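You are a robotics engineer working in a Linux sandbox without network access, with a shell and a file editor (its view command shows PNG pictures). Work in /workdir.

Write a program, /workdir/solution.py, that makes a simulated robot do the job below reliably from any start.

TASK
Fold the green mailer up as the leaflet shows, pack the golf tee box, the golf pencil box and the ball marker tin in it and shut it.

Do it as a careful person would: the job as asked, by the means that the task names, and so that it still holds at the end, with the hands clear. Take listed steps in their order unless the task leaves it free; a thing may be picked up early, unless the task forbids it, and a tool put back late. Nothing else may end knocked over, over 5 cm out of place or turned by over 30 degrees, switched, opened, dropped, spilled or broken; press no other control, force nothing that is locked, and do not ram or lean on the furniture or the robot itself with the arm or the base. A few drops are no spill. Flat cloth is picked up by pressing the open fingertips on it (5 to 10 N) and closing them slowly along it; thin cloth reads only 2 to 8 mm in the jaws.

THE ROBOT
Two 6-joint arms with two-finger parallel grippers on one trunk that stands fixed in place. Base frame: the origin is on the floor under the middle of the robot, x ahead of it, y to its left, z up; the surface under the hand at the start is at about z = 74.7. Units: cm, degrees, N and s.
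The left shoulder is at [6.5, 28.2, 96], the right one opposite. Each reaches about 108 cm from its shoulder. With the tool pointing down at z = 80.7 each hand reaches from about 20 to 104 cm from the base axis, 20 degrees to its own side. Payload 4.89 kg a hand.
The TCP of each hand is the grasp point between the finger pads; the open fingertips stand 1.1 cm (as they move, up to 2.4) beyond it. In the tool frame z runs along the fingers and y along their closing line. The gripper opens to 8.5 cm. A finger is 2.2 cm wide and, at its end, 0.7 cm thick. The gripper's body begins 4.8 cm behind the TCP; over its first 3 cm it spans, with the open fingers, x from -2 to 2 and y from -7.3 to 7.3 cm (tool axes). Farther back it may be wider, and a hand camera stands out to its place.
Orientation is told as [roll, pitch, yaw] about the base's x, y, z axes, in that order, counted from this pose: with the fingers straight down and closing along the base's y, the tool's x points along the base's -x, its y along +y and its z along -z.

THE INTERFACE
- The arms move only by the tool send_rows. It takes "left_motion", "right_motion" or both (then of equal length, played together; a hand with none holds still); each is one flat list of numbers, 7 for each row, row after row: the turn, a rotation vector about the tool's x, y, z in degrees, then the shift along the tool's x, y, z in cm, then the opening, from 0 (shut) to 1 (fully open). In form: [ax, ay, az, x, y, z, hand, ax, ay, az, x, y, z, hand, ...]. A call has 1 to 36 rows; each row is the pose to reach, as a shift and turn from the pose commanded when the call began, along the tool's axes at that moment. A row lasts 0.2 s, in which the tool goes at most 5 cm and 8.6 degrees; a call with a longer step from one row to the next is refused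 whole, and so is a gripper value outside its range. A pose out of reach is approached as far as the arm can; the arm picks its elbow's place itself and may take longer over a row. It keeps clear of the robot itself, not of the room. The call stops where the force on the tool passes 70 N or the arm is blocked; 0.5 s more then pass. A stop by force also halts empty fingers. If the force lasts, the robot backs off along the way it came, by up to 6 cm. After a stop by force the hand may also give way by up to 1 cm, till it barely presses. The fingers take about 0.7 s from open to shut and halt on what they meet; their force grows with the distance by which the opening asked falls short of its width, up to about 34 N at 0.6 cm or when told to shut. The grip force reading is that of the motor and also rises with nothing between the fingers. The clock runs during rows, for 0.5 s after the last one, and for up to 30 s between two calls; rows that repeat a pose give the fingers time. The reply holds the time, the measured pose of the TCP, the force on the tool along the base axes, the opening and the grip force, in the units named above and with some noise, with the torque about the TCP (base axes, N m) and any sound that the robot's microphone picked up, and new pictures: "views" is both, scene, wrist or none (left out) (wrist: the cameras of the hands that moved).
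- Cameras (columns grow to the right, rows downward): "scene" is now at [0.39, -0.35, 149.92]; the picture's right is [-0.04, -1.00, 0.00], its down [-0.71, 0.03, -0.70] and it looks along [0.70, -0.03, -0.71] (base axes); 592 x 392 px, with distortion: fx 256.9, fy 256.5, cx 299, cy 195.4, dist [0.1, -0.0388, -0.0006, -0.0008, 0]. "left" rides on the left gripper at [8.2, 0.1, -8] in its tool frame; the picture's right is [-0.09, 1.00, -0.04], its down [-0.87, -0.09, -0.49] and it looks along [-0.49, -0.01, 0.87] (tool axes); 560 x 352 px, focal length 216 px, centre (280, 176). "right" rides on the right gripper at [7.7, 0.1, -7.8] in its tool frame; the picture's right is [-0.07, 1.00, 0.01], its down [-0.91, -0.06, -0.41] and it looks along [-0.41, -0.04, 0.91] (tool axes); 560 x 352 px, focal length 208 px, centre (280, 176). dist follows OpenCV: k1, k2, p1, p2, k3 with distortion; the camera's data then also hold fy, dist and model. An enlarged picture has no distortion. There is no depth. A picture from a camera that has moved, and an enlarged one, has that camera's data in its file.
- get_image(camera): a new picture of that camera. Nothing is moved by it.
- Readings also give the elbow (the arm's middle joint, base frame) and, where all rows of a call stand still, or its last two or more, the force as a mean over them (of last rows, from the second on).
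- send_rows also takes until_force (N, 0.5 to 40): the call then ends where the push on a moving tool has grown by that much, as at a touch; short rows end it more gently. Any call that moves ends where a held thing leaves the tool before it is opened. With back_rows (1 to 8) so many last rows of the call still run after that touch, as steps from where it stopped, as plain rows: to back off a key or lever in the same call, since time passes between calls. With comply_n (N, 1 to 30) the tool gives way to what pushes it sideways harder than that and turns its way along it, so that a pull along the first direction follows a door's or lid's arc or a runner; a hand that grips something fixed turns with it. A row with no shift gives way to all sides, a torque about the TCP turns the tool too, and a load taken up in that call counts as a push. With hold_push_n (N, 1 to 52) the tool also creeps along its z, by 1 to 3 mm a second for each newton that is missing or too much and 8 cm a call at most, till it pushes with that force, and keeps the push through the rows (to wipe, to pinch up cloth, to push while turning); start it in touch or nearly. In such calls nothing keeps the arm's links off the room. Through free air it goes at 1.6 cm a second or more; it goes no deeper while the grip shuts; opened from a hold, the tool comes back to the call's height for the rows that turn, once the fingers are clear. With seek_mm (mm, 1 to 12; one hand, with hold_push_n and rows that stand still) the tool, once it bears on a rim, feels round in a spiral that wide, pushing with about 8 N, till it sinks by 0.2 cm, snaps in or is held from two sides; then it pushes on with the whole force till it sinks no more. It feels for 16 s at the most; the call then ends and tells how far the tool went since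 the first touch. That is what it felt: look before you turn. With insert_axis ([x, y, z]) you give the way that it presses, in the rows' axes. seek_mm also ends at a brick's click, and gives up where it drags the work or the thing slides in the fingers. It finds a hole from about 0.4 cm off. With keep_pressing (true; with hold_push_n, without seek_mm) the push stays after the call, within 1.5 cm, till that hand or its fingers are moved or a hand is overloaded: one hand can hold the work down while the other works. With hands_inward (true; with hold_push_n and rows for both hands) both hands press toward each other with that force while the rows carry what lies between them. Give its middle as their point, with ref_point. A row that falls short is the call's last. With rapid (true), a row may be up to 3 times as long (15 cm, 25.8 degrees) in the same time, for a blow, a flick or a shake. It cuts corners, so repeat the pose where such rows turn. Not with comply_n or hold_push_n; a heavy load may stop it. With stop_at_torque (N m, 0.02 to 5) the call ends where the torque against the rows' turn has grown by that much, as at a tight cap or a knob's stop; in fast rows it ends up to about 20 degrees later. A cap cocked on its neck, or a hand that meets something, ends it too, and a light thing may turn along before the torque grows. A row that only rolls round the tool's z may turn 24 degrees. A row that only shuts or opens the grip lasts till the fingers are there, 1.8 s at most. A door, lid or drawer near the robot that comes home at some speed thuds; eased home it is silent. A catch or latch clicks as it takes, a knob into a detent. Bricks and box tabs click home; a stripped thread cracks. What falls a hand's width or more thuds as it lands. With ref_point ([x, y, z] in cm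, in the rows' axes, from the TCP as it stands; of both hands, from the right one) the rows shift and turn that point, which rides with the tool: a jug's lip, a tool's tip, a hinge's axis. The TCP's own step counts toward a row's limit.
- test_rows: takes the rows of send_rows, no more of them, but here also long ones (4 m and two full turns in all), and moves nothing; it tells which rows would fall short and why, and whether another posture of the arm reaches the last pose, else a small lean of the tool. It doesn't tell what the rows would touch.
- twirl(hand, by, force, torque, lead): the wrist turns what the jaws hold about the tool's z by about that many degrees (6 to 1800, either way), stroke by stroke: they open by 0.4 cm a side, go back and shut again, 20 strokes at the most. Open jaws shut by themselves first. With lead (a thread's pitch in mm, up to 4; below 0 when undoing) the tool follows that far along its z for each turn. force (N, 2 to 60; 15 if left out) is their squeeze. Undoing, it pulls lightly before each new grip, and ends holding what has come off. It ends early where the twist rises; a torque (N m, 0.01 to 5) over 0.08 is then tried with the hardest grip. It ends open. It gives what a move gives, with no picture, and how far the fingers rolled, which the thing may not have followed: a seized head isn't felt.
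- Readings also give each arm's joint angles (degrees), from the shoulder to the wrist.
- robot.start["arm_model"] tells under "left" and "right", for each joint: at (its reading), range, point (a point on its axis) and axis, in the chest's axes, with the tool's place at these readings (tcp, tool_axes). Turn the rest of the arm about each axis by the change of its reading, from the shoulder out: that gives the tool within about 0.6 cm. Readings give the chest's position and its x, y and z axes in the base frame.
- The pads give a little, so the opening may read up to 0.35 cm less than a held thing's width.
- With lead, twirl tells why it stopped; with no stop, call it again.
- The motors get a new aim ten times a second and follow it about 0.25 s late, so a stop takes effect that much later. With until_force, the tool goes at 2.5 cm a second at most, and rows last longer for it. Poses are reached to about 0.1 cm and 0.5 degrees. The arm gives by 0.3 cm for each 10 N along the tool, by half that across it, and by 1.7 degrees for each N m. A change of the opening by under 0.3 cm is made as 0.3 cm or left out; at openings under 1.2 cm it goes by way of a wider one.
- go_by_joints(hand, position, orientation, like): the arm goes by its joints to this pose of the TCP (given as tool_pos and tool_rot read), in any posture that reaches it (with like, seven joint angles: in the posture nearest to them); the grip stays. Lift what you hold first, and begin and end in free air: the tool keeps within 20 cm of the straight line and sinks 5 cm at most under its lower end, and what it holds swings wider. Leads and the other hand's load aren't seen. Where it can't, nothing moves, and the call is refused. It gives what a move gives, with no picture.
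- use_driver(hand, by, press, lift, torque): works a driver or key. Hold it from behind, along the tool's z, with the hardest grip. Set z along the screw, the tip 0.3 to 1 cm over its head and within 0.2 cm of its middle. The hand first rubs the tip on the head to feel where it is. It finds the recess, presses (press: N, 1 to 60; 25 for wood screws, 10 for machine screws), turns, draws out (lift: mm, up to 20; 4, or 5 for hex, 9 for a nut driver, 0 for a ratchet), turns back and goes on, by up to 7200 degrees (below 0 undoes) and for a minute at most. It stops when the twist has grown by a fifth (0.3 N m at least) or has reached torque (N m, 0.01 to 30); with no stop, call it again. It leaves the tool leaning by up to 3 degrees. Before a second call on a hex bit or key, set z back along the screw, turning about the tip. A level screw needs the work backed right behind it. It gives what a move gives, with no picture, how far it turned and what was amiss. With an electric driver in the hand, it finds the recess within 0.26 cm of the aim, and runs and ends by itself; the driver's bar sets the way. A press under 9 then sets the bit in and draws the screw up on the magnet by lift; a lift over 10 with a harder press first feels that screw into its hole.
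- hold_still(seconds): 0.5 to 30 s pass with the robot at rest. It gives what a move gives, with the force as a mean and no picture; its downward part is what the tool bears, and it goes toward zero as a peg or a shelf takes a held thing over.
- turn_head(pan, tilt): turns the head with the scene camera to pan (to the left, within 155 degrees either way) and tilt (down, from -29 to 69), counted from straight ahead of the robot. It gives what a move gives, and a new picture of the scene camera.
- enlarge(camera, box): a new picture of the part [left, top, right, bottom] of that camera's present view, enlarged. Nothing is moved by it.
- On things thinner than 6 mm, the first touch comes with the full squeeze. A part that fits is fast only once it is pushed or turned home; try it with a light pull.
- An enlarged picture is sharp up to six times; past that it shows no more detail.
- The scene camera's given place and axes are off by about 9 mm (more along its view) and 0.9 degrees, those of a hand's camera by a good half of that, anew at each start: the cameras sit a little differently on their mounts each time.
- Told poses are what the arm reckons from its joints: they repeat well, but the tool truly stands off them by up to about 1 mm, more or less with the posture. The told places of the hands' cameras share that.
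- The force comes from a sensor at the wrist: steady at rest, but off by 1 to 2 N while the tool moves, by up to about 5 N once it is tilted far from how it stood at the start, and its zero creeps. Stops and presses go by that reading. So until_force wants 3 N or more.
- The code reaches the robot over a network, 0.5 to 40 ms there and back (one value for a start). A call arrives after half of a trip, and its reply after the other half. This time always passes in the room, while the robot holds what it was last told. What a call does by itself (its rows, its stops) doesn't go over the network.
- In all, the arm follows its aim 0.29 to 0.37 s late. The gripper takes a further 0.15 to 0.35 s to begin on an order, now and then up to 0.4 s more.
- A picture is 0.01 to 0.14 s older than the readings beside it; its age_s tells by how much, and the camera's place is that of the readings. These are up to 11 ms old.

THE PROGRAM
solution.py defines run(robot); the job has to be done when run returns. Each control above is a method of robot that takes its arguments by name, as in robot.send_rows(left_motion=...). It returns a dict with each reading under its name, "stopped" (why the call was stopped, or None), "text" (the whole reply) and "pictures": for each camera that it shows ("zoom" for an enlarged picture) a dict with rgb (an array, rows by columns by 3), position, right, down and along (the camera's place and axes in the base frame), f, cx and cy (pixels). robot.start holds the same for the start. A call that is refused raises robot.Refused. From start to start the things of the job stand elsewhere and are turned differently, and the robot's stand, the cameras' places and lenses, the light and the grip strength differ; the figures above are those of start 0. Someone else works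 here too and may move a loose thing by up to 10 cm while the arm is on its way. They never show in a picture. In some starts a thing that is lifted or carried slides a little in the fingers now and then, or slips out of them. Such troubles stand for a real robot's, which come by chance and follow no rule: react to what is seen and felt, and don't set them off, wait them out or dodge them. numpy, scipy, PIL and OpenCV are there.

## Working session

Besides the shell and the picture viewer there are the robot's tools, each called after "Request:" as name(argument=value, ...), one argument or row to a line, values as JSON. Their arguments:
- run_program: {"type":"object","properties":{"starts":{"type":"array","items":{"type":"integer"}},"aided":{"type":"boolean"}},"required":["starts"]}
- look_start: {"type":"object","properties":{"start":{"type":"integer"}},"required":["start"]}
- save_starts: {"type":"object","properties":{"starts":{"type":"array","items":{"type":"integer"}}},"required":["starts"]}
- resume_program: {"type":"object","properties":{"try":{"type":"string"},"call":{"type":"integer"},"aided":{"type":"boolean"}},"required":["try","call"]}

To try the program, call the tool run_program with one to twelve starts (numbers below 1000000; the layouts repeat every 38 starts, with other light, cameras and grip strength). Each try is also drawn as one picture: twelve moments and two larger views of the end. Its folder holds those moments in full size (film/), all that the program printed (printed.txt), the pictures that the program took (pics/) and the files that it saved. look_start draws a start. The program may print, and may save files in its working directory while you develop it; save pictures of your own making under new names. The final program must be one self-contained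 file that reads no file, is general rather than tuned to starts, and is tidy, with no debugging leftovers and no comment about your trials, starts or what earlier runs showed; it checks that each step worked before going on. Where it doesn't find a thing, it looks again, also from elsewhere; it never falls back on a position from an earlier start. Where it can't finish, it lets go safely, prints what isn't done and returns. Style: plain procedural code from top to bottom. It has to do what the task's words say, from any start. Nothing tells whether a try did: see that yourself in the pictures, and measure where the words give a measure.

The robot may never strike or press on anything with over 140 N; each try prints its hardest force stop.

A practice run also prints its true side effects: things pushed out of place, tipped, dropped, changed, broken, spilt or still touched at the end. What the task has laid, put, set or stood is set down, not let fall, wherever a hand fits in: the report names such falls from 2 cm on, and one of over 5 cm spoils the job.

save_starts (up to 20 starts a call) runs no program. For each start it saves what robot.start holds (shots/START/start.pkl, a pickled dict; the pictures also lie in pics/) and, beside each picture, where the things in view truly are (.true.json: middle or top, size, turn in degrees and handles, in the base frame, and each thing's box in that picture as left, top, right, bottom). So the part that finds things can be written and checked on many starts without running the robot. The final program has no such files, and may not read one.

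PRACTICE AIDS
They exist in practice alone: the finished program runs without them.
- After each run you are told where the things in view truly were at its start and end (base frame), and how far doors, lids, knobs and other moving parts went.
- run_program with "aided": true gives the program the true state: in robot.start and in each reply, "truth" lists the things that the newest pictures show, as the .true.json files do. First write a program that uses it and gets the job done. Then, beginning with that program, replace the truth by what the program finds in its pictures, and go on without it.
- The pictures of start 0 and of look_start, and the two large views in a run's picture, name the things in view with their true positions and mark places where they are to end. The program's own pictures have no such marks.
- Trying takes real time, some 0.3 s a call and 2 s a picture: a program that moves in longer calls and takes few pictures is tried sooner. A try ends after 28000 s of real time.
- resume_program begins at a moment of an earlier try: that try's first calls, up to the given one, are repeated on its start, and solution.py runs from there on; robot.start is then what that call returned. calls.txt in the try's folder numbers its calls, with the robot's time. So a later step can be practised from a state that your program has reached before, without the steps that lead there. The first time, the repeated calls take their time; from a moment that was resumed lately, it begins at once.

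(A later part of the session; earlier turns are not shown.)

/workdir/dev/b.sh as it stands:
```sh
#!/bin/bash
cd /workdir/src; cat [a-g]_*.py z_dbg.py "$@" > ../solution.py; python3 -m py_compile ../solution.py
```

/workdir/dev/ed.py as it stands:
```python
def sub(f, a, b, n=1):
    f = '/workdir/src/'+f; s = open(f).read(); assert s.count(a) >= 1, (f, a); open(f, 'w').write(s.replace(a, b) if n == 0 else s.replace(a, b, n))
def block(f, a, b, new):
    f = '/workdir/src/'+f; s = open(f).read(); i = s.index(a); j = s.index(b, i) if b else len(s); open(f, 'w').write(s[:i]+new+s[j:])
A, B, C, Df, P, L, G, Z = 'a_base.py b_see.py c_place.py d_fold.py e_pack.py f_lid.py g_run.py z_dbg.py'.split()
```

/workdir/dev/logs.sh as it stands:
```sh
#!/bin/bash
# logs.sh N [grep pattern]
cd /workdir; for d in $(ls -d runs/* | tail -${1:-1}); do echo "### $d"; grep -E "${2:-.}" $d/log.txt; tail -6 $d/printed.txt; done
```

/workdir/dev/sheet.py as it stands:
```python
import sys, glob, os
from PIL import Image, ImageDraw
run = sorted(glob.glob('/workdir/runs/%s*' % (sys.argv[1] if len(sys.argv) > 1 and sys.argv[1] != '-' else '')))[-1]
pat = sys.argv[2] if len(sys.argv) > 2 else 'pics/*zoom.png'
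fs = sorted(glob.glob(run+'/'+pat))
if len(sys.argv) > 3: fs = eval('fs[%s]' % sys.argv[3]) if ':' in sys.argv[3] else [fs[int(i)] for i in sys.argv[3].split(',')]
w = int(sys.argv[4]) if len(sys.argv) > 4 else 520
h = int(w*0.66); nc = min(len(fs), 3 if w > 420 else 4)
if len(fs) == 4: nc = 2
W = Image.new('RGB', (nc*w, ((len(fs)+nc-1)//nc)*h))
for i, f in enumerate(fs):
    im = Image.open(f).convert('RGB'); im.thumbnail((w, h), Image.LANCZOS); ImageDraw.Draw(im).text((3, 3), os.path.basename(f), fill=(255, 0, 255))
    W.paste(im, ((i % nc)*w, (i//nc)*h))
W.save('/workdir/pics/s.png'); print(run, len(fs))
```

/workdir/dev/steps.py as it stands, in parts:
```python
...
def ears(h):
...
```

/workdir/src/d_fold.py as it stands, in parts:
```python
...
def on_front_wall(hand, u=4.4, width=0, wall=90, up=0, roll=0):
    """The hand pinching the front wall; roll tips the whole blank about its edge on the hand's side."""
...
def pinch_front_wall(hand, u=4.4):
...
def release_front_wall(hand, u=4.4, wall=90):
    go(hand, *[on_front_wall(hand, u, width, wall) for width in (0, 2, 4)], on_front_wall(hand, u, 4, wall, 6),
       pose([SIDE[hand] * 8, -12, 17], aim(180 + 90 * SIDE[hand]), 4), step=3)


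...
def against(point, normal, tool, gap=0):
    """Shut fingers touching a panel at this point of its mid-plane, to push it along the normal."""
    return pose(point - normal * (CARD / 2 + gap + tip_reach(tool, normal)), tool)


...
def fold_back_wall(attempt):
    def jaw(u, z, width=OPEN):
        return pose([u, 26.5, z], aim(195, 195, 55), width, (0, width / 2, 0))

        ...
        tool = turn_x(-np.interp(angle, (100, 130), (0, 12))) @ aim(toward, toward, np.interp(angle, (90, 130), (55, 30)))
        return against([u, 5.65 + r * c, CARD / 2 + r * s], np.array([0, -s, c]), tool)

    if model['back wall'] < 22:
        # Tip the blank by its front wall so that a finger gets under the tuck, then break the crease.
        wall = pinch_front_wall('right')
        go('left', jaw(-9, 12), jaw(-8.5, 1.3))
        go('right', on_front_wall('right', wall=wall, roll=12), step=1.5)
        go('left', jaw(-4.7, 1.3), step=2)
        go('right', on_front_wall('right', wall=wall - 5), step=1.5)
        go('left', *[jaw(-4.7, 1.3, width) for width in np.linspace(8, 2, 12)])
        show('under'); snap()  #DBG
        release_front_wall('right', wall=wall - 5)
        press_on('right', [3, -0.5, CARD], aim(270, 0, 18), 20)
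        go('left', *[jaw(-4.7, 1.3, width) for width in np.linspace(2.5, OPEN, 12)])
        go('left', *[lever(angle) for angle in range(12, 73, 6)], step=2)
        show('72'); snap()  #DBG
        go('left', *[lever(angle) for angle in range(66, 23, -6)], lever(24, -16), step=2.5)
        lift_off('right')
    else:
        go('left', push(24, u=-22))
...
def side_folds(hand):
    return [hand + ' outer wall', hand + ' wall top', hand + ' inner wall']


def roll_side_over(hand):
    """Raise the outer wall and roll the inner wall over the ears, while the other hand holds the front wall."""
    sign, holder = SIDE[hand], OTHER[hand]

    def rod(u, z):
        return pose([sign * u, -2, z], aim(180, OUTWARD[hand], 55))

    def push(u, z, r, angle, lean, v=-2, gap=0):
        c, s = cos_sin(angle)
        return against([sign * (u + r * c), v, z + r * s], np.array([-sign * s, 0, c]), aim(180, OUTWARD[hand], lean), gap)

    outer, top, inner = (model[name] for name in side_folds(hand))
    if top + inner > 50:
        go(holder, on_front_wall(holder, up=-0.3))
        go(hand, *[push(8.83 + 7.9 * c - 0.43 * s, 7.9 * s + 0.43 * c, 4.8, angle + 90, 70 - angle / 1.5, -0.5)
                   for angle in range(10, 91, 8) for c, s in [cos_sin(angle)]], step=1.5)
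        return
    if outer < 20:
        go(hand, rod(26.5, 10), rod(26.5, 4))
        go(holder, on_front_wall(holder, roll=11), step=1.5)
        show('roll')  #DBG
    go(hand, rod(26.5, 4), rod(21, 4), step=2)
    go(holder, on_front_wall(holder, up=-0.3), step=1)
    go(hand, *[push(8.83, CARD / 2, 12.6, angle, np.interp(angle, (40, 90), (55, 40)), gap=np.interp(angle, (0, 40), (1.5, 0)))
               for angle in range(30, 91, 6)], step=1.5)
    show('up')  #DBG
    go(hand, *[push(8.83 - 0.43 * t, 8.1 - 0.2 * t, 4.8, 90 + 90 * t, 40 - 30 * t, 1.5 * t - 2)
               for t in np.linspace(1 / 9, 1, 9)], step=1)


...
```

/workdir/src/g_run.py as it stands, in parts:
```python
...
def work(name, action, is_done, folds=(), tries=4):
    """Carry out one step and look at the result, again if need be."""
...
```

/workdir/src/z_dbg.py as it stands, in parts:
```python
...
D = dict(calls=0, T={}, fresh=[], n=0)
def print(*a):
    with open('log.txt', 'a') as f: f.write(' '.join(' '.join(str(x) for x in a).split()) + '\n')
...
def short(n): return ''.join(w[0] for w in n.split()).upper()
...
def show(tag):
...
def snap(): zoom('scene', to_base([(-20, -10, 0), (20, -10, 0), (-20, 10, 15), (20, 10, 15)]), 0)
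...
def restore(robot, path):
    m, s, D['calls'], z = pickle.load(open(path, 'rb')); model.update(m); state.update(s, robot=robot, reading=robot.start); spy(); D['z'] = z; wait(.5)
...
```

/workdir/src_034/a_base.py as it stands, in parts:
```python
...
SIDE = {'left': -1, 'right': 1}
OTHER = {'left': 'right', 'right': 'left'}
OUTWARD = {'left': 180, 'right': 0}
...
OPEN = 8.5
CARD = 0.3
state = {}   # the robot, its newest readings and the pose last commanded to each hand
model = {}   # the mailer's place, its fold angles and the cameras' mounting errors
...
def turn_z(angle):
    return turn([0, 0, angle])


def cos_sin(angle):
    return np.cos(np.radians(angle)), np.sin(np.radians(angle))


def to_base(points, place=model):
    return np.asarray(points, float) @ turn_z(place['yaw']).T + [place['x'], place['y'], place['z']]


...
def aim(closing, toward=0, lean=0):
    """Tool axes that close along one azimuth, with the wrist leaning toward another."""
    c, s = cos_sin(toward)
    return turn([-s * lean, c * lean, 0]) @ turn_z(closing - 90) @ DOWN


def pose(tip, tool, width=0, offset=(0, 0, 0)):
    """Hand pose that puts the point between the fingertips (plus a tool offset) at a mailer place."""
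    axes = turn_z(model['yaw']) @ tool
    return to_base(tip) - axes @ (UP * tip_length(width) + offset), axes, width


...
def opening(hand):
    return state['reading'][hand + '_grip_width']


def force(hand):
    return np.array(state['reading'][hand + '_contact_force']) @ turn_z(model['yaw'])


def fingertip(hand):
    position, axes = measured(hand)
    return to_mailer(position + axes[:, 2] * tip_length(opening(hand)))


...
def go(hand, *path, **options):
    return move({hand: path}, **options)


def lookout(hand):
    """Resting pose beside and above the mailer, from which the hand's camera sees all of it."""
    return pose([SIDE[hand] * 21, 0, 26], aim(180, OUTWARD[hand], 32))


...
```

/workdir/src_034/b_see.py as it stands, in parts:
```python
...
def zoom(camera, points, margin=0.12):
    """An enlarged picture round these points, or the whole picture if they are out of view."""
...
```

```bash
cd /workdir && sed -n '/== lock the right side 0/,/== lock the right side 2/p' runs/035_start9/log.txt | cut -c1-150; echo; sed -n '/== lock the right side 0/,/== lock the left side 0/p' runs/035_start3/log.txt | cut -c1-150 | grep -E "^(w|slide|look|top)"; echo;  sed -n '/== raise the back wall 0/,/TROUBLE/p' runs/035_start4/log.txt | cut -c1-150; grep -A1 "^== raise the back" -h runs/035*/log.txt | grep -c pinched; grep -A1 "^under" -h runs/035*/log.txt | grep ^press | cut -c1-100
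```

```text
== lock the right side 0 #124
pinched #127 L0.27 F1,0,-0 R0.00 F0,-2,0 M-0.1,0.0,0 t0 LBE=84 BW=79 RBE=80 FW=84
roll #130 L0.27 F1,0,-1 R0.00 F0,-3,1 M-0.3,-0.1,0 t16 LBE=84 BW=79 LOW=6 FW=78
up #133 L0.27 F1,0,6 R0.00 F0,-2,1 M-0.1,0.1,0 t0 LBE=84 BW=79 RWT=7 ROW=84 RIW=6
over #134 L0.27 F1,-0,7 R0.00 F-0,-1,2 M-0.1,0.1,0 t0 LBE=84 BW=80 RWT=50 RIW=38
w2.5 #136 L0.27 F2,1,6 R2.48 F-2,-1,0 M-0.1,0.1,0 t0 LBE=84 BW=80 RWT=67 RIW=96
w0 #137 L0.27 F-2,-0,8 R0.95 F2,-0,-9 M0.1,0.2,0 t2 LBE=84 BW=81 RWT=67 RIW=113
slide 2.0 #138 L0.27 F1,2,5 R0.92 F6,-3,22 M-0.1,0.2,0 t0 LBE=84 BW=81 RWT=65 RIW=115
slide 1.2 #139 L0.27 F1,3,4 R0.92 F10,-6,36 M-0.1,0.2,0 t0 LBE=84 BW=82 RWT=66 RIW=114
slide 0.6 #140 L0.27 F1,3,4 R0.92 F10,-5,38 M-0.1,0.2,0 t0 LBE=84 BW=82 RWT=66 RIW=113
slide 0.0 #141 L0.27 F0,3,4 R0.95 F10,-3,38 M-0.1,0.1,0 t0 LBE=84 BW=82 RWT=68 RIW=112
slide -0.5 #142 L0.27 F1,2,5 R0.95 F9,-3,38 M-0.1,0.1,0 t0 LBE=84 BW=82 RWT=69 RIW=111
slide -1.0 #143 L0.27 F-0,3,4 R0.95 F11,-5,47 M-0.1,0.1,0 t0 LBE=84 BW=82 RWT=70 RIW=110
look #153 t398 at 53.6,21.8,-92.6 ag 0.92 err 0.03,-0.12,0.6 z0.06 FW=84 BW=80 LBE=85/84 RFE=82/87 RBE=68/80 ROW=52/51 RWT=50/38 RIW=53/67
== lock the right side 1 #153
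pinched #156 L0.27 F1,0,1 R0.00 F0,-2,1 M0.0,-0.0,-0 t0 LBE=84 BW=82 RBE=80 FW=84 RIW=67
over #159 L0.27 F1,-1,9 R0.00 F1,-1,0 M0.0,0.1,-0 t0 LBE=84 BW=82 RBE=80 RWT=38 ROW=51 RIW=67
w2.5 #161 L0.32 F1,-0,8 R2.52 F-0,-1,1 M0.0,0.1,1 t0 LBE=84 BW=74 RBE=63 RWT=43 ROW=10 RIW=82
w0 #162 L0.27 F2,-0,7 R0.00 F-0,-0,-0 M0.0,0.1,-0 t0 LBE=84 BW=74 RBE=64 RWT=43 ROW=20 RIW=76
slide 2.0 #163 L0.27 F0,1,6 R0.00 F8,-3,28 M0.0,0.1,-0 t0 LBE=84 BW=75 RBE=64 RWT=43 ROW=15 RIW=83
slide 1.2 #164 L0.27 F-1,1,5 R0.00 F13,-5,41 M0.0,0.1,-0 t0 LBE=84 BW=76 RBE=63 RWT=43 ROW=14 RIW=84
slide 0.6 #165 L0.27 F-1,1,5 R0.00 F17,-6,50 M0.0,0.1,-0 t0 LBE=84 BW=77 RBE=63 RWT=43 ROW=13 RIW=84
slide 0.0 #166 L0.27 F-1,1,4 R0.00 F22,-8,63 M0.0,0.1,-0 t0 LBE=84 BW=78 RBE=63 RWT=44 ROW=12 RIW=84
slide -0.5 #167 L0.32 F-0,4,1 R0.41 F3,-8,33 M-0.1,0.4,1 t0 LBE=83 RBE=63 RWT=28 RIW=114
slide -1.0 #168 L0.32 F-1,4,2 R0.44 F5,-10,42 M-0.1,0.4,1 t0 LBE=83 RBE=63 RWT=28 RIW=115
look #178 t452 at 53.7,21.8,-93.1 ag 0.92 err -0.02,-0.14,0.1 z0.06 FW=84 BW=81 LBE=85/83 RBE=65/64 ROW=14 RWT=47/38 RIW=57/67
== lock the right side 2 #178

w2.5 #137 L0.30 F-0,1,8 R2.58 F-1,-0,3 M-0.2,0.1,1 t0 RIW=96 LBE=82 BW=80 RWT=68
w0 #138 L0.30 F1,-1,10 R0.95 F-2,-0,-7 M0.0,0.2,0 t2 RIW=112 LBE=82 BW=81 RWT=68
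slide 2.0 #139 L0.27 F3,3,6 R0.91 F1,-1,23 M-0.1,0.2,0 t0 RIW=112 LBE=82 BW=81 RWT=68
slide 1.2 #140 L0.27 F3,3,6 R0.91 F5,-7,35 M-0.1,0.2,0 t0 RIW=112 LBE=82 BW=82 RWT=68
slide 0.6 #141 L0.27 F2,3,6 R0.91 F6,-8,43 M-0.1,0.2,0 t0 RIW=111 LBE=82 BW=82 RWT=69
slide 0.0 #142 L0.27 F2,3,5 R0.91 F6,-5,43 M-0.1,0.2,0 t0 RIW=109 LBE=82 BW=82 RWT=71
slide -0.5 #143 L0.27 F2,3,5 R0.95 F6,-3,44 M-0.1,0.2,0 t0 RIW=107 LBE=82 BW=82 RWT=73
slide -1.0 #144 L0.27 F2,3,6 R0.95 F6,-3,43 M-0.1,0.2,0 t0 RIW=104 LBE=82 BW=82 RWT=76
look #154 t409 at 64.3,28.1,-85.9 ag 0.93 err 0.02,-0.11,-0.1 z0.04 BW=81 LFE=95/88 LBE=85/82 RWT=103/73 RIW=60/106
w2.5 #162 L0.27 F-1,-1,8 R2.47 F0,-0,1 M0.0,0.1,-0 t0 RIW=108 LBE=82 BW=83 RWT=72
w0 #163 L0.27 F-3,-1,10 R0.95 F2,0,-6 M0.1,0.2,-0 t2 RIW=109 LBE=82 BW=83 RWT=71
slide 2.0 #164 L0.30 F-1,2,6 R0.95 F5,-2,23 M0.0,0.2,-0 t0 RIW=109 LBE=82 BW=83 RWT=71
slide 1.2 #165 L0.30 F-1,3,6 R0.95 F9,-6,36 M0.0,0.2,-0 t0 RIW=109 LBE=82 BW=83 RWT=71
slide 0.6 #166 L0.30 F-1,3,5 R0.95 F11,-7,43 M0.0,0.2,-0 t0 RIW=102 LBE=82 BW=83 RWT=78
slide 0.0 #167 L0.30 F-1,3,5 R0.95 F10,-5,43 M0.0,0.2,-0 t0 RIW=101 LBE=82 BW=83 RWT=80
top clicks 2 #171 L0.27 F-1,1,6 R0.00 F0,-2,22 M0.0,0.1,-0 t0 LBE=82
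look #179 t466 at 64.4,28.1,-86.0 ag 0.94 err 0.08,-0.09,0.0 z0.04 LBE=85/82 RWT=84/85

== raise the back wall 0 #42
pinched #45 L0.00 F-1,0,-0 R0.29 F-1,1,2 M0.1,-0.1,-0 t0 FW=83
under #50 L2.56 F-2,1,0 R0.29 F0,-2,4 M-0.4,-0.3,1 t6 FW=84 ROW=3 T=-6
press [-0.05 0.1 0.11] #56 L2.44 F-3,-0,0 R0.00 F3,-3,22 M-0.8,-0.3,-0 t2 FW=79 BW=7 T=-10
STOP#57 stopped in row 3 (right hand): the force on the tool passed its limit at 70 N (the reading
raise the back wall: a move was stopped in row 3 (right hand): the force on the tool passed its limit at 70 N (the readings are from after the stop); 
TROUBLE #57 L3.24 F-2,0,0 R0.00 F-1,0,1 M-0.8,-0.3,-0 t0 FW=79 BW=6 L=3
11
press [ 0.02 0.07 -0.07] #67 L2.48 F-2,-6,-0 R0.00 F4,-2,22 M-0.5,0.1,-1 t0 BW=9 FW=82 T=-11
press [ 0.04 0.06 -0.05] #66 L2.42 F1,0,2 R0.00 F-0,-0,23 M-0.5,-0.0,-2 t0 BW=8 FW=82 T=-10
press [ 0. 0.1 -0.02] #67 L2.41 F0,-2,0 R0.00 F3,-1,20 M-0.3,0.0,-1 t0 FW=82 BW=8 T=-10
press [-0. 0.11 0.05] #78 L2.39 F-1,2,-1 R0.00 F3,-4,22 M-0.1,-0.1,-1 t0 FW=82 T=-10 BW=9
press [ 0.01 0.01 -0.01] #56 L2.36 F-3,-0,2 R0.00 F1,-3,21 M-0.1,0.1,-0 t0 BW=8 T=-10 FW=82
press [0.05 0.12 0.1 ] #58 L2.39 F0,4,3 R0.00 F3,-1,26 M-0.8,-0.3,-1 t2 FW=80 BW=8 T=-10
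press [-0.05 0.1 0.11] #56 L2.44 F-3,-0,0 R0.00 F3,-3,22 M-0.8,-0.3,-0 t2 FW=79 BW=7 T=-10
press [ 0.01 0.11 -0.04] #80 L2.16 F-2,-2,0 R0.00 F1,-2,19 M-0.2,0.0,-2 t0 FW=76 BW=7 T=-7
press [ 0.01 0.12 -0.06] #56 L2.48 F-3,1,-0 R0.00 F4,-1,21 M-0.5,0.1,-1 t0 BW=9 T=-11 FW=82
press [ 0.08 0.1 -0.03] #56 L2.48 F-1,3,1 R0.00 F3,-1,22 M-0.6,0.0,-1 t0 FW=81 BW=9 T=-11
press [ 0.02 0.12 -0.05] #56 L2.40 F-0,0,-0 R0.00 F3,-3,22 M-0.7,-0.2,-1 t0 BW=9 T=-11 FW=80
```

```bash
cd /workdir && ls runs/035_start4/pics | grep png | sed -n 14,24p | tr '\n' ' '; ls runs/035_start9/pics | grep zoom.png | tr '\n' ' '
```

```text
052_zoom.png 053_zoom.png 054_zoom.png 066_zoom.png 075_zoom.png 082_zoom.png 083_zoom.png 084_zoom.png 095_zoom.png 106_zoom.png 119_zoom.png 026_zoom.png 027_zoom.png 028_zoom.png 035_zoom.png 050_zoom.png 051_zoom.png 052_zoom.png 064_zoom.png 075_zoom.png 089_zoom.png 097_zoom.png 098_zoom.png 099_zoom.png 108_zoom.png 109_zoom.png 110_zoom.png 130_zoom.png 131_zoom.png 132_zoom.png 151_zoom.png 152_zoom.png 153_zoom.png 175_zoom.png 183_zoom.png 184_zoom.png 185_zoom.png 203_zoom.png 210_zoom.png 211_zoom.png 212_zoom.png 230_zoom.png 237_zoom.png 238_zoom.png 239_zoom.png 257_zoom.png 264_zoom.png 265_zoom.png 266_zoom.png 
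```

```bash
cd /workdir && cat > dev/cat.py <<'E'
import sys, glob
from PIL import Image
ims = [Image.open(glob.glob('/workdir/runs/'+a)[0]).convert('RGB') for a in sys.argv[1:]]
for i in ims: i.thumbnail((520, 345))
n = 3 if len(ims) != 4 else 2
W = Image.new('RGB', (520*min(n, len(ims)), 345*((len(ims)+n-1)//n)))
for k, i in enumerate(ims): W.paste(i, (k % n*520, k//n*345))
W.save('/workdir/pics/s.png')
E
python3 dev/cat.py 035_start4/pics/066_zoom.png 035_start9/pics/{175,183,185,210}_zoom.png 035_start3/fit154.jpg
```

```text
(no output)
```

View /workdir/pics/s.png

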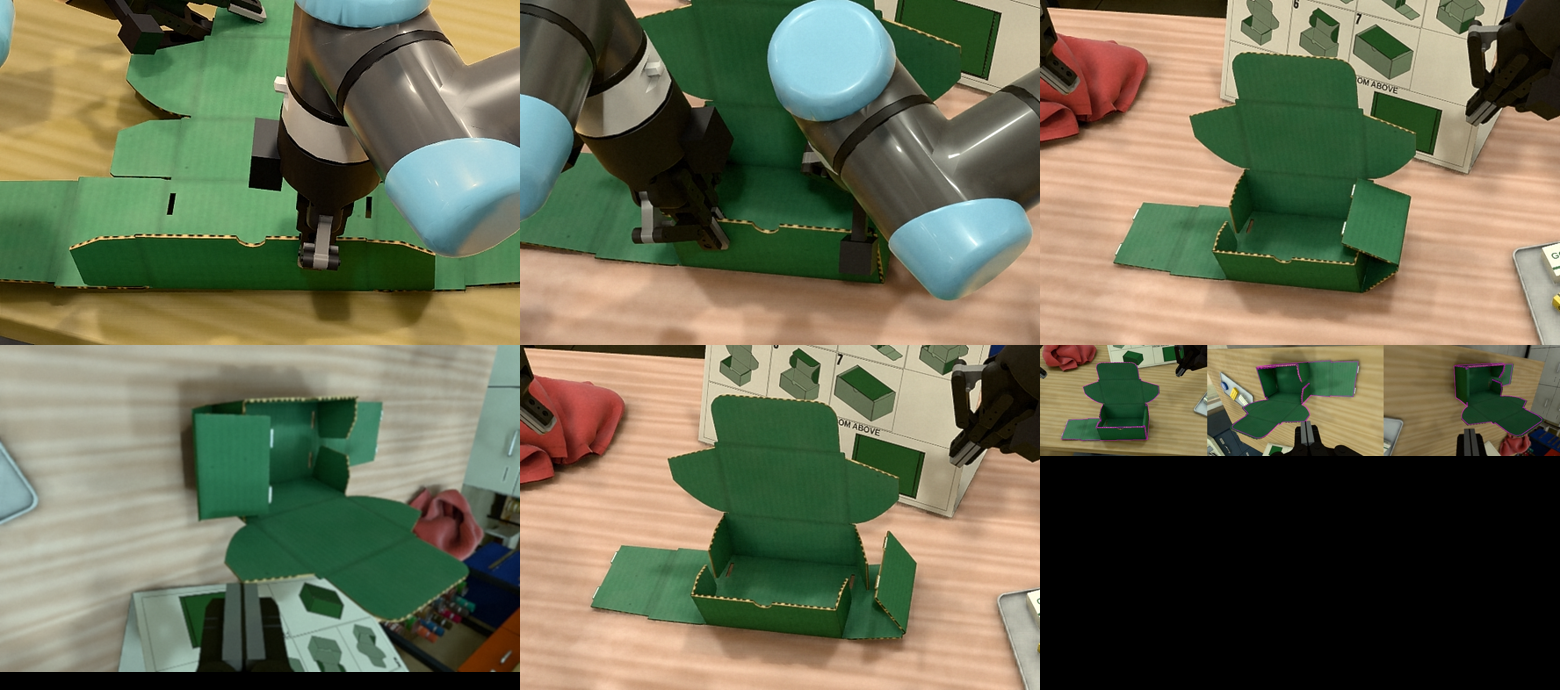

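```bash
cd /workdir && cat > dev/r4.py <<'E'
def run(robot):
    restore(robot, '/workdir/runs/035_start9/st124.pkl')
    for hand in ('right', 'left'):
        sign, holder = SIDE[hand], OTHER[hand]
        def jaws(inner, outer, z, lean=0):
            return pose([sign * (inner + outer) / 2, lean * 0.15 - 0.5, z], aim(180, 270, lean), outer - inner)
        pinch_front_wall(holder)
        go(holder, on_front_wall(holder), step=0.5)
        roll_side_over(hand)
        go(hand, *[jaws(3.6, outer, 8.2) for outer in [*np.linspace(4.5, 12, 10), 12, 12]])
        go(hand, *[jaws(4, 12, 6.6)] * 2, *[jaws(4.1, outer, 6) for outer in np.linspace(11.5, 9.1, 6)],
           jaws(5.3, 9.1, 4.3, 8), jaws(6.6, 9.1, 3.2, 20), step=0.4)
        go(hand, jaws(7.05, 9.05, 3.4, 20), jaws(7.45, 9.05, 3.7, 20), jaws(7.75, 9.05, 4, 20), *[jaws(8.49, 8.49, 4.2, 20)] * 3)
        show('w0'); state['clicks'] = 0
        go(hand, *[jaws(7.95, 9.03, 4, 20)] * 3)
        for z in (3, 2, 1.4, 1, 0.6, .2, -.2, -0.6):
            go(hand, jaws(7.95, 9.03, z, 20), step=0.25)
            show('slide %.1f %s' % (z, fingertip(hand)))
            if np.linalg.norm(force(hand)) > 50 or state['clicks']: break
        go(hand, *[jaws(7.5, 9.5, 2.8, 20)] * 3, jaws(7.5, 9.5, 10, 20)); show('off')
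        go(hand, pose([sign * 8.3, 0, 13], aim(180, 270, 12)), step=1)
        go(hand, lookout(hand))
        release_front_wall(holder)
E
dev/b.sh ../dev/r4.py
```

```text
(no output)
```

Request:
resume_program(
  try="035_start9",
  call=124,
  aided=true,
)

```text
start 9: the program ran to its end; ended at 448 s after 51 calls; force stops 0; side effects: none; picture: runs/036_start9/film.png
truly, at the start (base frame, cm): green mailer middle [38.0, 20.6, 74.5], turned -105.0 degrees; golf tee box middle [53.9, -13.8, 75.6], turned -68.0 degrees; green mailer inside top [38.4, 20.5, 74.6], turned -105.0 degrees; golf pencil box middle [44.9, -14.6, 75.5], turned -138.0 degrees; ball marker tin middle [34.6, -20.0, 75.5], turned -8.0 degrees; gift tray middle [43.7, -16.1, 74.8], turned 105.0 degrees; green mailer left back ear middle [49.7, 28.8, 74.5], turned to 0.0 degrees (shut 90.0, open 0.0); green mailer back wall middle [47.0, 18.1, 74.5], turned to -0.0 degrees (shut 90.0, open 0.0); green mailer left lid wing middle [58.5, 25.8, 74.5], turned to 0.0 degrees (shut 90.0, open 0.0); green mailer lid middle [55.8, 15.7, 74.5], turned to -0.0 degrees (shut 90.0, open 0.0); green mailer left outer wall middle [41.3, 32.6, 74.5], turned to -0.0 degrees (shut 90.0, open 0.0); green mailer left wall top middle [42.3, 36.5, 74.5], turned to 0.0 degrees (shut 90.0, open 0.0); green mailer left inner wall middle [43.4, 40.2, 74.5], turned to 0.0 degrees (shut 90.0, open 0.0); green mailer right lid wing middle [53.0, 5.7, 74.5], turned to 0.0 degrees (shut 90.0, open 0.0); green mailer tuck flap middle [64.2, 13.4, 74.5], turned to -0.0 degrees (shut 90.0, open 0.0); green mailer right back ear middle [43.9, 7.5, 74.5], turned to 0.0 degrees (shut 90.0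, open 0.0)
truly, at the end (base frame, cm): green mailer middle [53.4, 22.0, 74.5], turned -92.0 degrees; golf tee box middle [53.9, -13.8, 75.6], turned -68.0 degrees; green mailer inside top [53.8, 22.0, 74.6], turned -92.0 degrees; golf pencil box middle [44.9, -14.6, 75.5], turned -138.0 degrees; ball marker tin middle [34.6, -20.0, 75.5], turned -8.0 degrees; green mailer right inner wall middle [52.9, 11.5, 82.1], turned to 69.9 degrees (shut 90.0, open 0.0); green mailer right front ear middle [49.9, 13.5, 78.0], turned to 87.0 degrees (shut 90.0, open 0.0); green mailer front wall middle [47.8, 22.2, 78.1], turned to 90.7 degrees (shut 90.0, open 0.0); green mailer right wall top middle [52.8, 8.3, 80.3], turned to 37.4 degrees (shut 90.0, open 0.0); green mailer right lid wing middle [59.1, 11.3, 87.2], turned to 0.5 degrees (shut 90.0, open 0.0); green mailer left lid wing middle [60.0, 32.1, 87.2], turned to 0.0 degrees (shut 90.0, open 0.0); green mailer tuck flap middle [59.9, 21.7, 96.0], turned to 0.8 degrees (shut 90.0, open 0.0); green mailer right outer wall middle [52.9, 10.7, 77.2], turned to 48.1 degrees (shut 90.0, open 0.0); green mailer lid middle [59.5, 21.7, 87.3], turned to -0.0 degrees (shut 90.0, open 0.0); green mailer right back ear middle [56.3, 13.1, 78.1], turned to 84.3 degrees (shut 90.0, open 0.0); green mailer left wall top middle [53.7, 30.5, 81.8], turned to 79.4 degrees (shut 90.0, open 0.0)
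truly, parts that move: green mailer left back ear turns from 90 (shut) to 0 (open) degrees: 0 at the start, -41.6 to 145.1 on the way, 89.5 at the end; green mailer back wall turns from 90 (shut) to 0 (open) degrees: -0 at the start, -0.5 to 151.4 on the way, 87.5 at the end; green mailer left lid wing turns from 90 (shut) to 0 (open) degrees: 0 at the start, 0 to 0.1 on the way, 0 at the end; green mailer lid turns from 90 (shut) to 0 (open) degrees: -0 at the start, -3.9 to 10.5 on the way, -0 at the end; green mailer left outer wall turns from 90 (shut) to 0 (open) degrees: -0 at the start, -0 to 90.3 on the way, 89.7 at the end; green mailer left wall top turns from 90 (shut) to 0 (open) degrees: 0 at the start, 0 to 81.4 on the way, 79.4 at the end; green mailer left inner wall turns from 90 (shut) to 0 (open) degrees: 0 at the start, 0 to 111.1 on the way, 99.9 at the end; green mailer right lid wing turns from 90 (shut) to 0 (open) degrees: 0 at the start, 0 to 1.4 on the way, 0.5 at the end
```

```bash
cd /workdir && dev/logs.sh 1 "^(w0|slide|off|>>|STOP)" | cut -c1-150
```

```text
### runs/036_start9
w0 #138 L0.27 F1,0,10 R0.95 F-1,-1,-10 M0.1,0.3,0 t2 LBE=84 RIW=114 BW=80 RWT=66
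slide 3.0 [8.51 2.44 3.03] #140 L0.32 F2,-0,9 R1.09 F-2,-1,1 M-0.1,0.1,-1 t0 LBE=84 RIW=120 BW=81 RWT=59
slide 2.0 [8.46 2.43 2.06] #141 L0.32 F3,1,8 R1.09 F-2,-0,0 M-0.1,0.1,-1 t0 LBE=84 RIW=120 BW=81 RWT=59
slide 1.4 [8.45 2.45 1.49] #142 L0.32 F2,0,8 R1.09 F-1,-1,3 M-0.1,0.1,-1 t0 LBE=84 RIW=120 BW=81 RWT=59
slide 1.0 [8.44 2.47 1.41] #143 L0.32 F2,1,7 R1.09 F0,-2,10 M-0.1,0.1,-1 t0 LBE=84 RIW=118 BW=81 RWT=60
slide 0.6 [8.43 2.47 1.36] #144 L0.32 F2,1,7 R1.12 F1,-3,16 M-0.1,0.1,-1 t0 LBE=84 RIW=114 BW=81 RWT=64
slide 0.2 [8.43 2.46 1.32] #145 L0.32 F2,1,7 R1.12 F0,-4,24 M-0.1,0.1,-1 t0 LBE=84 RIW=112 BW=81 RWT=66
slide -0.2 [8.42 2.46 1.29] #146 L0.32 F2,1,7 R1.12 F1,-4,30 M-0.1,0.1,-1 t0 LBE=84 RIW=109 BW=82 RWT=69
slide -0.6 [8.41 2.46 1.27] #147 L0.32 F2,2,6 R1.12 F4,-5,38 M-0.1,0.1,-1 t0 LBE=84 RIW=109 BW=82 RWT=70
off #148 L0.27 F1,1,8 R2.01 F-0,-1,-0 M-0.1,0.2,-1 t0 LBE=84 RBE=81 RIW=71 RWT=38 ROW=51
w0 #165 L0.95 F-1,-0,-7 R0.27 F3,-2,7 M-0.2,0.3,-1 t2 LIW=111 RIW=70 LWT=69 BW=83 ROW=48
slide 3.0 [-8.45 2.5 3.39] #167 L1.28 F-0,-1,7 R0.27 F1,-0,6 M-0.2,0.1,0 t0 LIW=106 RIW=70 LWT=70 BW=83 ROW=48
slide 2.0 [-8.48 2.49 2.33] #168 L1.24 F0,-1,6 R0.27 F1,-0,7 M-0.2,0.1,0 t0 LIW=107 RIW=70 LWT=69 BW=83 ROW=48
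slide 1.4 [-8.49 2.49 1.68] #169 L1.21 F0,-0,4 R0.27 F1,-0,6 M-0.2,0.1,0 t0 LIW=108 RIW=70 LWT=69 BW=83 RWT=37 ROW=48
slide 1.0 [-8.57 2.49 1.44] #170 L0.95 F-2,0,7 R0.27 F1,-0,7 M-0.1,0.1,-1 t0 LIW=106 RIW=70 LWT=74 BW=83 RWT=37 ROW=48
>>#171 heard: click, click
slide 0.6 [-8.59 2.49 1.32] #171 L0.95 F-3,-0,15 R0.27 F0,0,5 M-0.1,0.1,-1 t0 LIW=100 RIW=70 LWT=80 BW=83 RWT=37 ROW=48
off #172 L2.04 F1,0,-1 R0.27 F2,-1,6 M-0.2,0.1,0 t1 LIW=100 RIW=70 LWT=79 ROW=48
```

```bash
cd /workdir && cat > dev/r4.py <<'E'
def run(robot):
    restore(robot, '/workdir/runs/035_start9/st124.pkl')
    def rep(tag): print('slide', tag, fingertip(hand), opening(hand), force(hand), *['%s=%.1f' % (short(n), D['T'][n]['now']) for n in ['back wall', 'front wall', *side_folds(hand), hand+' back ear', hand+' front ear'] if D['T'][n]['at'] == D['calls']], D['T']['green mailer']['tilt'])
    for hand in ('right',):
        sign, holder = SIDE[hand], OTHER[hand]
        def jaws(inner, outer, z, lean=0):
            return pose([sign * (inner + outer) / 2, lean * 0.15 - 0.5, z], aim(180, 270, lean), outer - inner)
        pinch_front_wall(holder)
        go(holder, on_front_wall(holder), step=0.5)
        roll_side_over(hand)
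        go(hand, *[jaws(3.6, outer, 8.2) for outer in [*np.linspace(4.5, 12, 10), 12, 12]]); rep('open')
        go(hand, *[jaws(4, 12, 6.6)] * 2); rep('6.6'); go(hand, *[jaws(4.1, outer, 6) for outer in np.linspace(11.5, 9.1, 6)], step=.4); rep('6')
        go(hand, jaws(5.3, 9.1, 4.3, 8), step=.4); rep('4.3'); go(hand, jaws(6.6, 9.1, 3.2, 20), step=0.4); rep('3.2')
        go(hand, jaws(7.05, 9.05, 3.4, 20), jaws(7.45, 9.05, 3.7, 20), jaws(7.75, 9.05, 4, 20), *[jaws(8.49, 8.49, 4.2, 20)] * 3)
        rep('w0'); state['clicks'] = 0
        go(hand, *[jaws(7.95, 9.03, 4, 20)] * 3); rep('loose')
        for z in (1.4, .4):
            go(hand, jaws(7.95, 9.03, z, 20), step=0.25); rep(z)
        for a, b in ((7.7, 9.1), (7.4, 9.1), (7.1, 9.1), (7.4, 9.1), (7.7, 9.1), (8, 9), (8.5, 8.5), (8.1, 8.1), (8.9, 8.9)):
            go(hand, *[jaws(a, b, z, 20)]*3, step=0.25); rep((a, b))
            if state['clicks']: break
        release_front_wall(holder)
        go(holder, pose([-6, -2, 9], aim(180, 180, 50))); zoom(holder, to_base([(8, -6, 0), (8, 6, 8)]))
E
dev/b.sh ../dev/r4.py
```

```text
(no output)
```

Request:
resume_program(
  try="035_start9",
  call=124,
  aided=true,
)

```text
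start 9: the program ran to its end; ended at 403 s after 32 calls; force stops 0; side effects: gift right side is still touched; gift right roll is still touched; gift right inner is still touched; picture: runs/037_start9/film.png
truly, at the start (base frame, cm): green mailer middle [38.0, 20.6, 74.5], turned -105.0 degrees; golf tee box middle [53.9, -13.8, 75.6], turned -68.0 degrees; green mailer inside top [38.4, 20.5, 74.6], turned -105.0 degrees; golf pencil box middle [44.9, -14.6, 75.5], turned -138.0 degrees; ball marker tin middle [34.6, -20.0, 75.5], turned -8.0 degrees; gift tray middle [43.7, -16.1, 74.8], turned 105.0 degrees; green mailer left back ear middle [49.7, 28.8, 74.5], turned to 0.0 degrees (shut 90.0, open 0.0); green mailer back wall middle [47.0, 18.1, 74.5], turned to -0.0 degrees (shut 90.0, open 0.0); green mailer left lid wing middle [58.5, 25.8, 74.5], turned to 0.0 degrees (shut 90.0, open 0.0); green mailer lid middle [55.8, 15.7, 74.5], turned to -0.0 degrees (shut 90.0, open 0.0); green mailer left outer wall middle [41.3, 32.6, 74.5], turned to -0.0 degrees (shut 90.0, open 0.0); green mailer left wall top middle [42.3, 36.5, 74.5], turned to 0.0 degrees (shut 90.0, open 0.0); green mailer left inner wall middle [43.4, 40.2, 74.5], turned to 0.0 degrees (shut 90.0, open 0.0); green mailer right lid wing middle [53.0, 5.7, 74.5], turned to 0.0 degrees (shut 90.0, open 0.0); green mailer tuck flap middle [64.2, 13.4, 74.5], turned to -0.0 degrees (shut 90.0, open 0.0); green mailer right back ear middle [43.9, 7.5, 74.5], turned to 0.0 degrees (shut 90.0, open 0.0)
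truly, at the end (base frame, cm): green mailer middle [53.5, 21.8, 74.6], turned -93.0 degrees; golf tee box middle [53.9, -13.8, 75.6], turned -68.0 degrees; green mailer inside top [53.9, 21.8, 74.7], turned -93.0 degrees; golf pencil box middle [44.9, -14.6, 75.5], turned -138.0 degrees; ball marker tin middle [34.6, -20.0, 75.5], turned -8.0 degrees; green mailer right outer wall middle [53.1, 12.9, 78.2], turned to 90.0 degrees (shut 90.0, open 0.0); green mailer right inner wall middle [53.1, 13.5, 78.4], turned to 109.9 degrees (shut 90.0, open 0.0); green mailer right back ear middle [56.7, 13.1, 78.3], turned to 89.5 degrees (shut 90.0, open 0.0); green mailer right wall top middle [53.1, 13.2, 81.9], turned to 70.2 degrees (shut 90.0, open 0.0); green mailer right front ear middle [50.0, 13.4, 78.0], turned to 89.6 degrees (shut 90.0, open 0.0); green mailer left front ear middle [50.7, 30.5, 78.2], turned to 86.8 degrees (shut 90.0, open 0.0); green mailer left back ear middle [57.5, 30.3, 78.5], turned to 83.5 degrees (shut 90.0, open 0.0); green mailer back wall middle [59.6, 21.5, 78.2], turned to 82.3 degrees (shut 90.0, open 0.0); green mailer left lid wing middle [61.3, 31.7, 87.3], turned to 0.0 degrees (shut 90.0, open 0.0); green mailer front wall middle [47.8, 22.0, 78.2], turned to 89.7 degrees (shut 90.0, open 0.0); green mailer right lid wing middle [60.3, 10.9, 87.1], turned to 0.5 degrees (shut 90.0, open 0.0)
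truly, parts that move: green mailer left back ear turns from 90 (shut) to 0 (open) degrees: 0 at the start, 0 to 83.6 on the way, 83.5 at the end; green mailer back wall turns from 90 (shut) to 0 (open) degrees: -0 at the start, -0 to 82.3 on the way, 82.3 at the end; green mailer left lid wing turns from 90 (shut) to 0 (open) degrees: 0 at the start, 0 to 0 on the way, 0 at the end; green mailer lid turns from 90 (shut) to 0 (open) degrees: -0 at the start, -0 to 0.7 on the way, 0.6 at the end; green mailer left outer wall turns from 90 (shut) to 0 (open) degrees: -0 at the start, -0 to 6 on the way, 0.5 at the end; green mailer left wall top turns from 90 (shut) to 0 (open) degrees: 0 at the start, 0 to 2.4 on the way, 1.2 at the end; green mailer left inner wall turns from 90 (shut) to 0 (open) degrees: 0 at the start, 0 to 0.1 on the way, 0.1 at the end; green mailer right lid wing turns from 90 (shut) to 0 (open) degrees: 0 at the start, 0 to 0.5 on the way, 0.5 at the end
```

```bash
cd /workdir && dev/logs.sh 1 "^(w0|slide|off|>>|STOP)" | cut -c1-150; python3 dev/sheet.py - 'pics/*zoom.png' -1: 700
```

```text
### runs/037_start9
slide open [ 7.81 -0.49 8.28] 8.4 [0.19 0.31 1.2 ] BW=79.4 FW=89.6 ROW=86.4 RWT=57.2 RIW=33.5 RBE=88.6 RFE=89.2 0
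slide 6.6 [ 7.97 -0.51 6.72] 8.04 [-0.49 -0.32 2.3 ] BW=79.5 FW=89.6 ROW=83.8 RWT=68.1 RIW=40.4 RBE=89.0 RFE=89.0 0
slide 6 [ 6.64 -0.54 5.96] 5.0 [0.47 0.62 0.2 ] BW=79.6 FW=89.6 ROW=88.0 RWT=60.1 RIW=55.8 RBE=89.0 RFE=89.4 0
slide 4.3 [7.14 0.66 4.4 ] 3.76 [-0.95 -1.24 1.4 ] BW=79.9 FW=89.6 ROW=88.3 RWT=71.2 RIW=69.4 RBE=89.1 RFE=89.4 0
slide 3.2 [7.84 2.48 3.3 ] 2.52 [-2.04 -1.49 1.3 ] BW=80.0 FW=89.5 ROW=89.1 RWT=67.0 RIW=96.1 RBE=89.3 RFE=89.5 0
slide w0 [8.54 2.57 3.93] 0.95 [-0.24 -1.51 -8.9 ] BW=80.5 FW=90.1 ROW=90.0 RWT=67.1 RIW=112.8 RBE=90.0 RFE=89.5 2
slide loose [8.53 2.56 4.07] 0.92 [ 0.85 1.14 -0.5 ] BW=80.8 FW=89.5 ROW=90.3 RWT=62.6 RIW=117.2 RBE=90.0 RFE=89.8 0
slide 1.4 [8.48 2.54 1.8 ] 0.92 [ 2.51 -0.3 7.5 ] BW=81.4 FW=89.7 ROW=90.3 RWT=62.6 RIW=117.1 RBE=89.9 RFE=89.8 0
slide 0.4 [8.47 2.56 1.39] 0.92 [ 4.28 0.58 18.9 ] BW=81.5 FW=89.7 ROW=90.2 RWT=65.5 RIW=114.3 RBE=89.8 RFE=89.8 0
slide (7.7, 9.1) [8.35 2.47 1.31] 1.39 [ 4.5 -2.22 18.8 ] BW=81.9 FW=89.7 ROW=90.4 RWT=68.6 RIW=108.3 RBE=90.2 RFE=90.2 0
slide (7.4, 9.1) [8.28 2.51 1.33] 1.68 [ 7.31 -2.4 19. ] BW=82.0 FW=89.7 ROW=90.4 RWT=68.9 RIW=107.9 RBE=90.2 RFE=90.2 0
slide (7.1, 9.1) [8.22 2.51 1.31] 2.01 [ 9.91 -2.49 18.4 ] BW=82.1 FW=89.7 ROW=90.4 RWT=69.0 RIW=107.8 RBE=90.3 RFE=90.4 0
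slide (7.4, 9.1) [8.21 2.49 1.29] 1.68 [ 5.83 -3.06 17.8 ] BW=82.2 FW=89.7 ROW=90.4 RWT=69.1 RIW=107.8 RBE=90.2 RFE=90.4 0
slide (7.7, 9.1) [8.3 2.53 1.31] 1.39 [-0.2 0.09 17.4 ] BW=82.2 FW=89.7 ROW=90.0 RWT=69.1 RIW=107.7 RBE=89.6 RFE=89.6 0
slide (8, 9) [8.3 2.51 1.3 ] 1.16 [-1.88 -2.98 16.9 ] BW=82.2 FW=89.7 ROW=89.9 RWT=69.4 RIW=108.5 RBE=89.5 RFE=89.6 0
slide (8.5, 8.5) [8.43 2.49 1.28] 0.92 [-0.51 -2.22 18.1 ] BW=82.2 FW=89.7 ROW=90.0 RWT=69.5 RIW=110.6 RBE=89.6 RFE=89.6 0
slide (8.1, 8.1) [8.39 2.5 1.28] 0.92 [10.7 -2.16 19.7 ] BW=82.2 FW=89.7 ROW=90.3 RWT=69.5 RIW=110.5 RBE=89.9 RFE=89.8 0
slide (8.9, 8.9) [8.5 2.49 1.31] 0.92 [-10.7 -0.24 16.5 ] BW=82.2 FW=89.7 ROW=90.0 RWT=69.7 RIW=110.4 RBE=89.5 RFE=89.5 0
/workdir/runs/037_start9 1
```

View /workdir/pics/s.png

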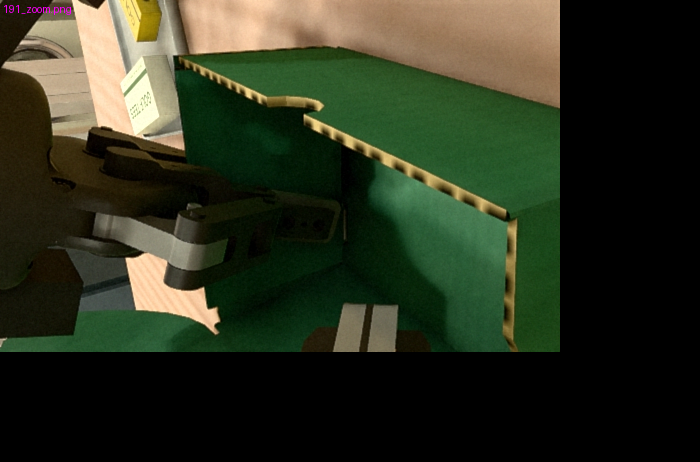

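```bash
cd /workdir && for s in 3 4 5 8 9 10 13 15 17 19; do echo -n "$s: "; sed -n '/^154/,/== lock the left/p' runs/035_start$s/log.txt | grep -E "^(look|ear|pinched|w0|154|dragged)" | sed -E 's/^([a-z0-9]{1,3}).*BW=([0-9\/]+).*/\1 \2/; s/^([a-z0-9]{1,3}).*#.*/\1 -/' | head -16 | tr '\n' ' '; grep -m1 -B1 "^top" runs/035_start$s/log.txt | head -1 | sed -E 's/#.*R0/R0/; s/ M.*//'; done
```

```text
3: 154 145 loo - pin - dra - loo - pin - ear - ear - loo 79 pin 80 ear 80 ear - loo 78 pin 79 w0 81 loo 81 slide 0.0 R0.95 F10,-5,43
4: 154 145 loo - pin - ear - ear - loo 83 pin 83 ear 83 ear - loo 83 pin 84 w0 - loo - slide 1.2 R0.96 F4,-3,27
5: 154 146 loo - pin - dra - loo - pin - ear - ear - loo 84 pin - ear - ear - loo 82 pin 83 w0 84 loo - slide 1.2 R0.95 F2,-2,26
8: 154 145 loo - pin - dra - loo - pin - ear - ear - loo 83 pin - ear 84 ear - loo 83 pin - w0 84 loo - slide 1.2 R0.97 F2,-5,30
9: 154 146 loo - pin - dra - loo - pin - ear - ear - loo 78 pin 80 ear 80 ear - loo 78 pin 79 w0 81 loo 80 10: 154 146 loo - pin - dra - loo 83 pin - ear - ear - loo 82 pin 83 ear 83 ear - loo 83 pin 84 w0 84 loo - slide 2.0 R0.94 F3,-2,22
13: 154 145 loo - pin - dra 81 loo 79 pin 81 ear 81 ear - loo 82 pin 83 ear 83 ear - loo 82 pin 83 w0 84 loo - slide 1.2 R0.94 F6,-6,30
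15: 154 145 loo - pin - ear - ear - loo 85 pin - ear - ear - loo 83 pin 84 w0 - loo - slide 1.2 R0.96 F7,-9,38
17: 154 145 loo - pin - ear - ear - loo 82 pin 83 ear 83 ear - loo 84 pin - w0 84 loo - slide 1.2 R0.95 F7,-12,35
19: 154 146 loo - pin - dra - loo - pin - ear - ear - loo 84 pin - ear - ear - loo 83 pin 84 w0 - loo - slide 1.2 R0.95 F7,-6,29
```

```bash
cd /workdir/src && python3 - <<'E'
exec(open('../dev/ed.py').read())
block(Df, "def roll_side_over(", "    snap()  #DBG\n    go(hand, *[jaws(7.5", '''def straighten_back_wall(hand):
    """Nudge the back wall upright, as its ears would else stand in the way of the wall top."""
    def push(gap, out=0):
        tool = turn_z(SIDE[hand] * 12) @ aim(180, OUTWARD[hand], 56)
        return against([SIDE[hand] * (7 + out), 5.65, 4 + 0.6 * out], np.array([0, -1, 0]), tool, gap)

    go(hand, push(2, 10), push(2))
    go(hand, push(-0.4), step=0.4)
    show('nudged')  #DBG
    go(hand, push(1), step=0.3)
    go(hand, push(1.5, 10), push(0, 16))


def roll_side_over(hand):
    """Tip the blank so that the fingers get under the flap, raise the outer wall and roll the inner wall over the ears."""
    sign, holder = SIDE[hand], OTHER[hand]

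    def rod(u, z):
        return pose([sign * u, -2, z], aim(180, OUTWARD[hand], 55))

    def push(u, z, r, angle, lean, v=-2, gap=0):
        c, s = cos_sin(angle)
        return against([sign * (u + r * c), v, z + r * s], np.array([-sign * s, 0, c]), aim(180, OUTWARD[hand], lean), gap)

    go(hand, rod(26.5, 10), rod(26.5, 4))
    if model[hand + ' outer wall'] < 25:
        go(holder, on_front_wall(holder, roll=11), step=1.5)
        show('roll')  #DBG
    go(hand, rod(21, 4), step=2)
    go(holder, on_front_wall(holder, up=-0.3), step=1)
    go(hand, *[push(8.83, CARD / 2, 12.6, angle, np.interp(angle, (40, 90), (55, 40)), gap=np.interp(angle, (0, 40), (1.5, 0)))
               for angle in range(30, 91, 6)], step=1.5)
    show('up')  #DBG
    go(hand, *[push(8.83 - 0.43 * t, 8.1 - 0.2 * t, 4.8, 90 + 90 * t, 40 - 30 * t, 1.5 * t - 2)
               for t in np.linspace(1 / 9, 1, 9)], step=1)


def fold_side(hand, attempt):
    sign, holder = SIDE[hand], OTHER[hand]

    def jaws(inner, outer, z, lean=0):
        return pose([sign * (inner + outer) / 2, lean * 0.15 - 0.5, z], aim(180, 270, lean), outer - inner)

    def outer_finger(u, z):
        return pose([sign * u, -0.5, z], aim(180, OUTWARD[hand], 55), OPEN, (0, -sign * OPEN / 2, 0))

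    pinch_front_wall(holder)
    go(holder, on_front_wall(holder), step=0.5)
    if not state['locked']:
        straighten_back_wall(hand)
    if model[hand + ' wall top'] + model[hand + ' inner wall'] < 50:
        roll_side_over(hand)
        go(hand, *[jaws(3.6, outer, 8.2) for outer in [*np.linspace(4.5, 12, 10), 12, 12]])
        go(hand, *[jaws(4, 12, 6.6)] * 2, *[jaws(4.1, outer, 6) for outer in np.linspace(11.5, 9.1, 6)], step=0.4)
    else:
        go(hand, outer_finger(20, 9), outer_finger(18, 4), outer_finger(12, 4), outer_finger(9.3, 5.5), jaws(4.1, 9.2, 6), step=1, spin=5)
    model.update(zip(side_folds(hand), (50, 38, 65)))
    show('over')  #DBG
    # Squeeze both walls together and draw the tabs down into their slots; at last the palm presses on the wall top.
    go(hand, jaws(5.3, 9.1, 4.3, 8), jaws(6.6, 9.1, 3.2, 20), step=0.4)
    show('w2.5')  #DBG
    if D.get('fail') and not attempt: raise RuntimeError('test')  #DBG
    state['clicks'] = 0
    go(hand, jaws(7.05, 9.05, 3.4, 20), jaws(7.45, 9.05, 3.7, 20), jaws(7.75, 9.05, 4, 20), *[jaws(8.49, 8.49, 4.2, 20)] * 3)
    show('w0')  #DBG
    if not 0.7 < opening(hand) < 1.6:
        raise RuntimeError('the walls and ears are not between the fingers')
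    for z, slack in ((2, 0), (1.2, 0), (0.6, 0), (0.6, 0.55), (0, 0.55), (-0.5, 0.55), (-1, 0.55)):
        go(hand, *[jaws(8.49 - slack, 8.49 + slack, z, 20)] * 2, step=0.25)
        show('slide %.1f' % z)  #DBG
        if state['clicks'] >= 2 or slack and np.linalg.norm(force(hand)) > 48:
            break
''')
sub(Df, "jaw(-4.7,", "jaw(-5.1,", 0)
E
cd .. && cat > dev/r4.py <<'E'
def run(robot):
    restore(robot, '/workdir/runs/035_start9/st124.pkl'); D['fail'] = 1
    for hand in ('right', 'left'):
        work('lock the %s side' % hand, lambda attempt: fold_side(hand, attempt), lambda: hand + ' inner wall' in state['locked'], side_folds(hand), 2)
E
dev/b.sh ../dev/r4.py
```

```text
(no output)
```

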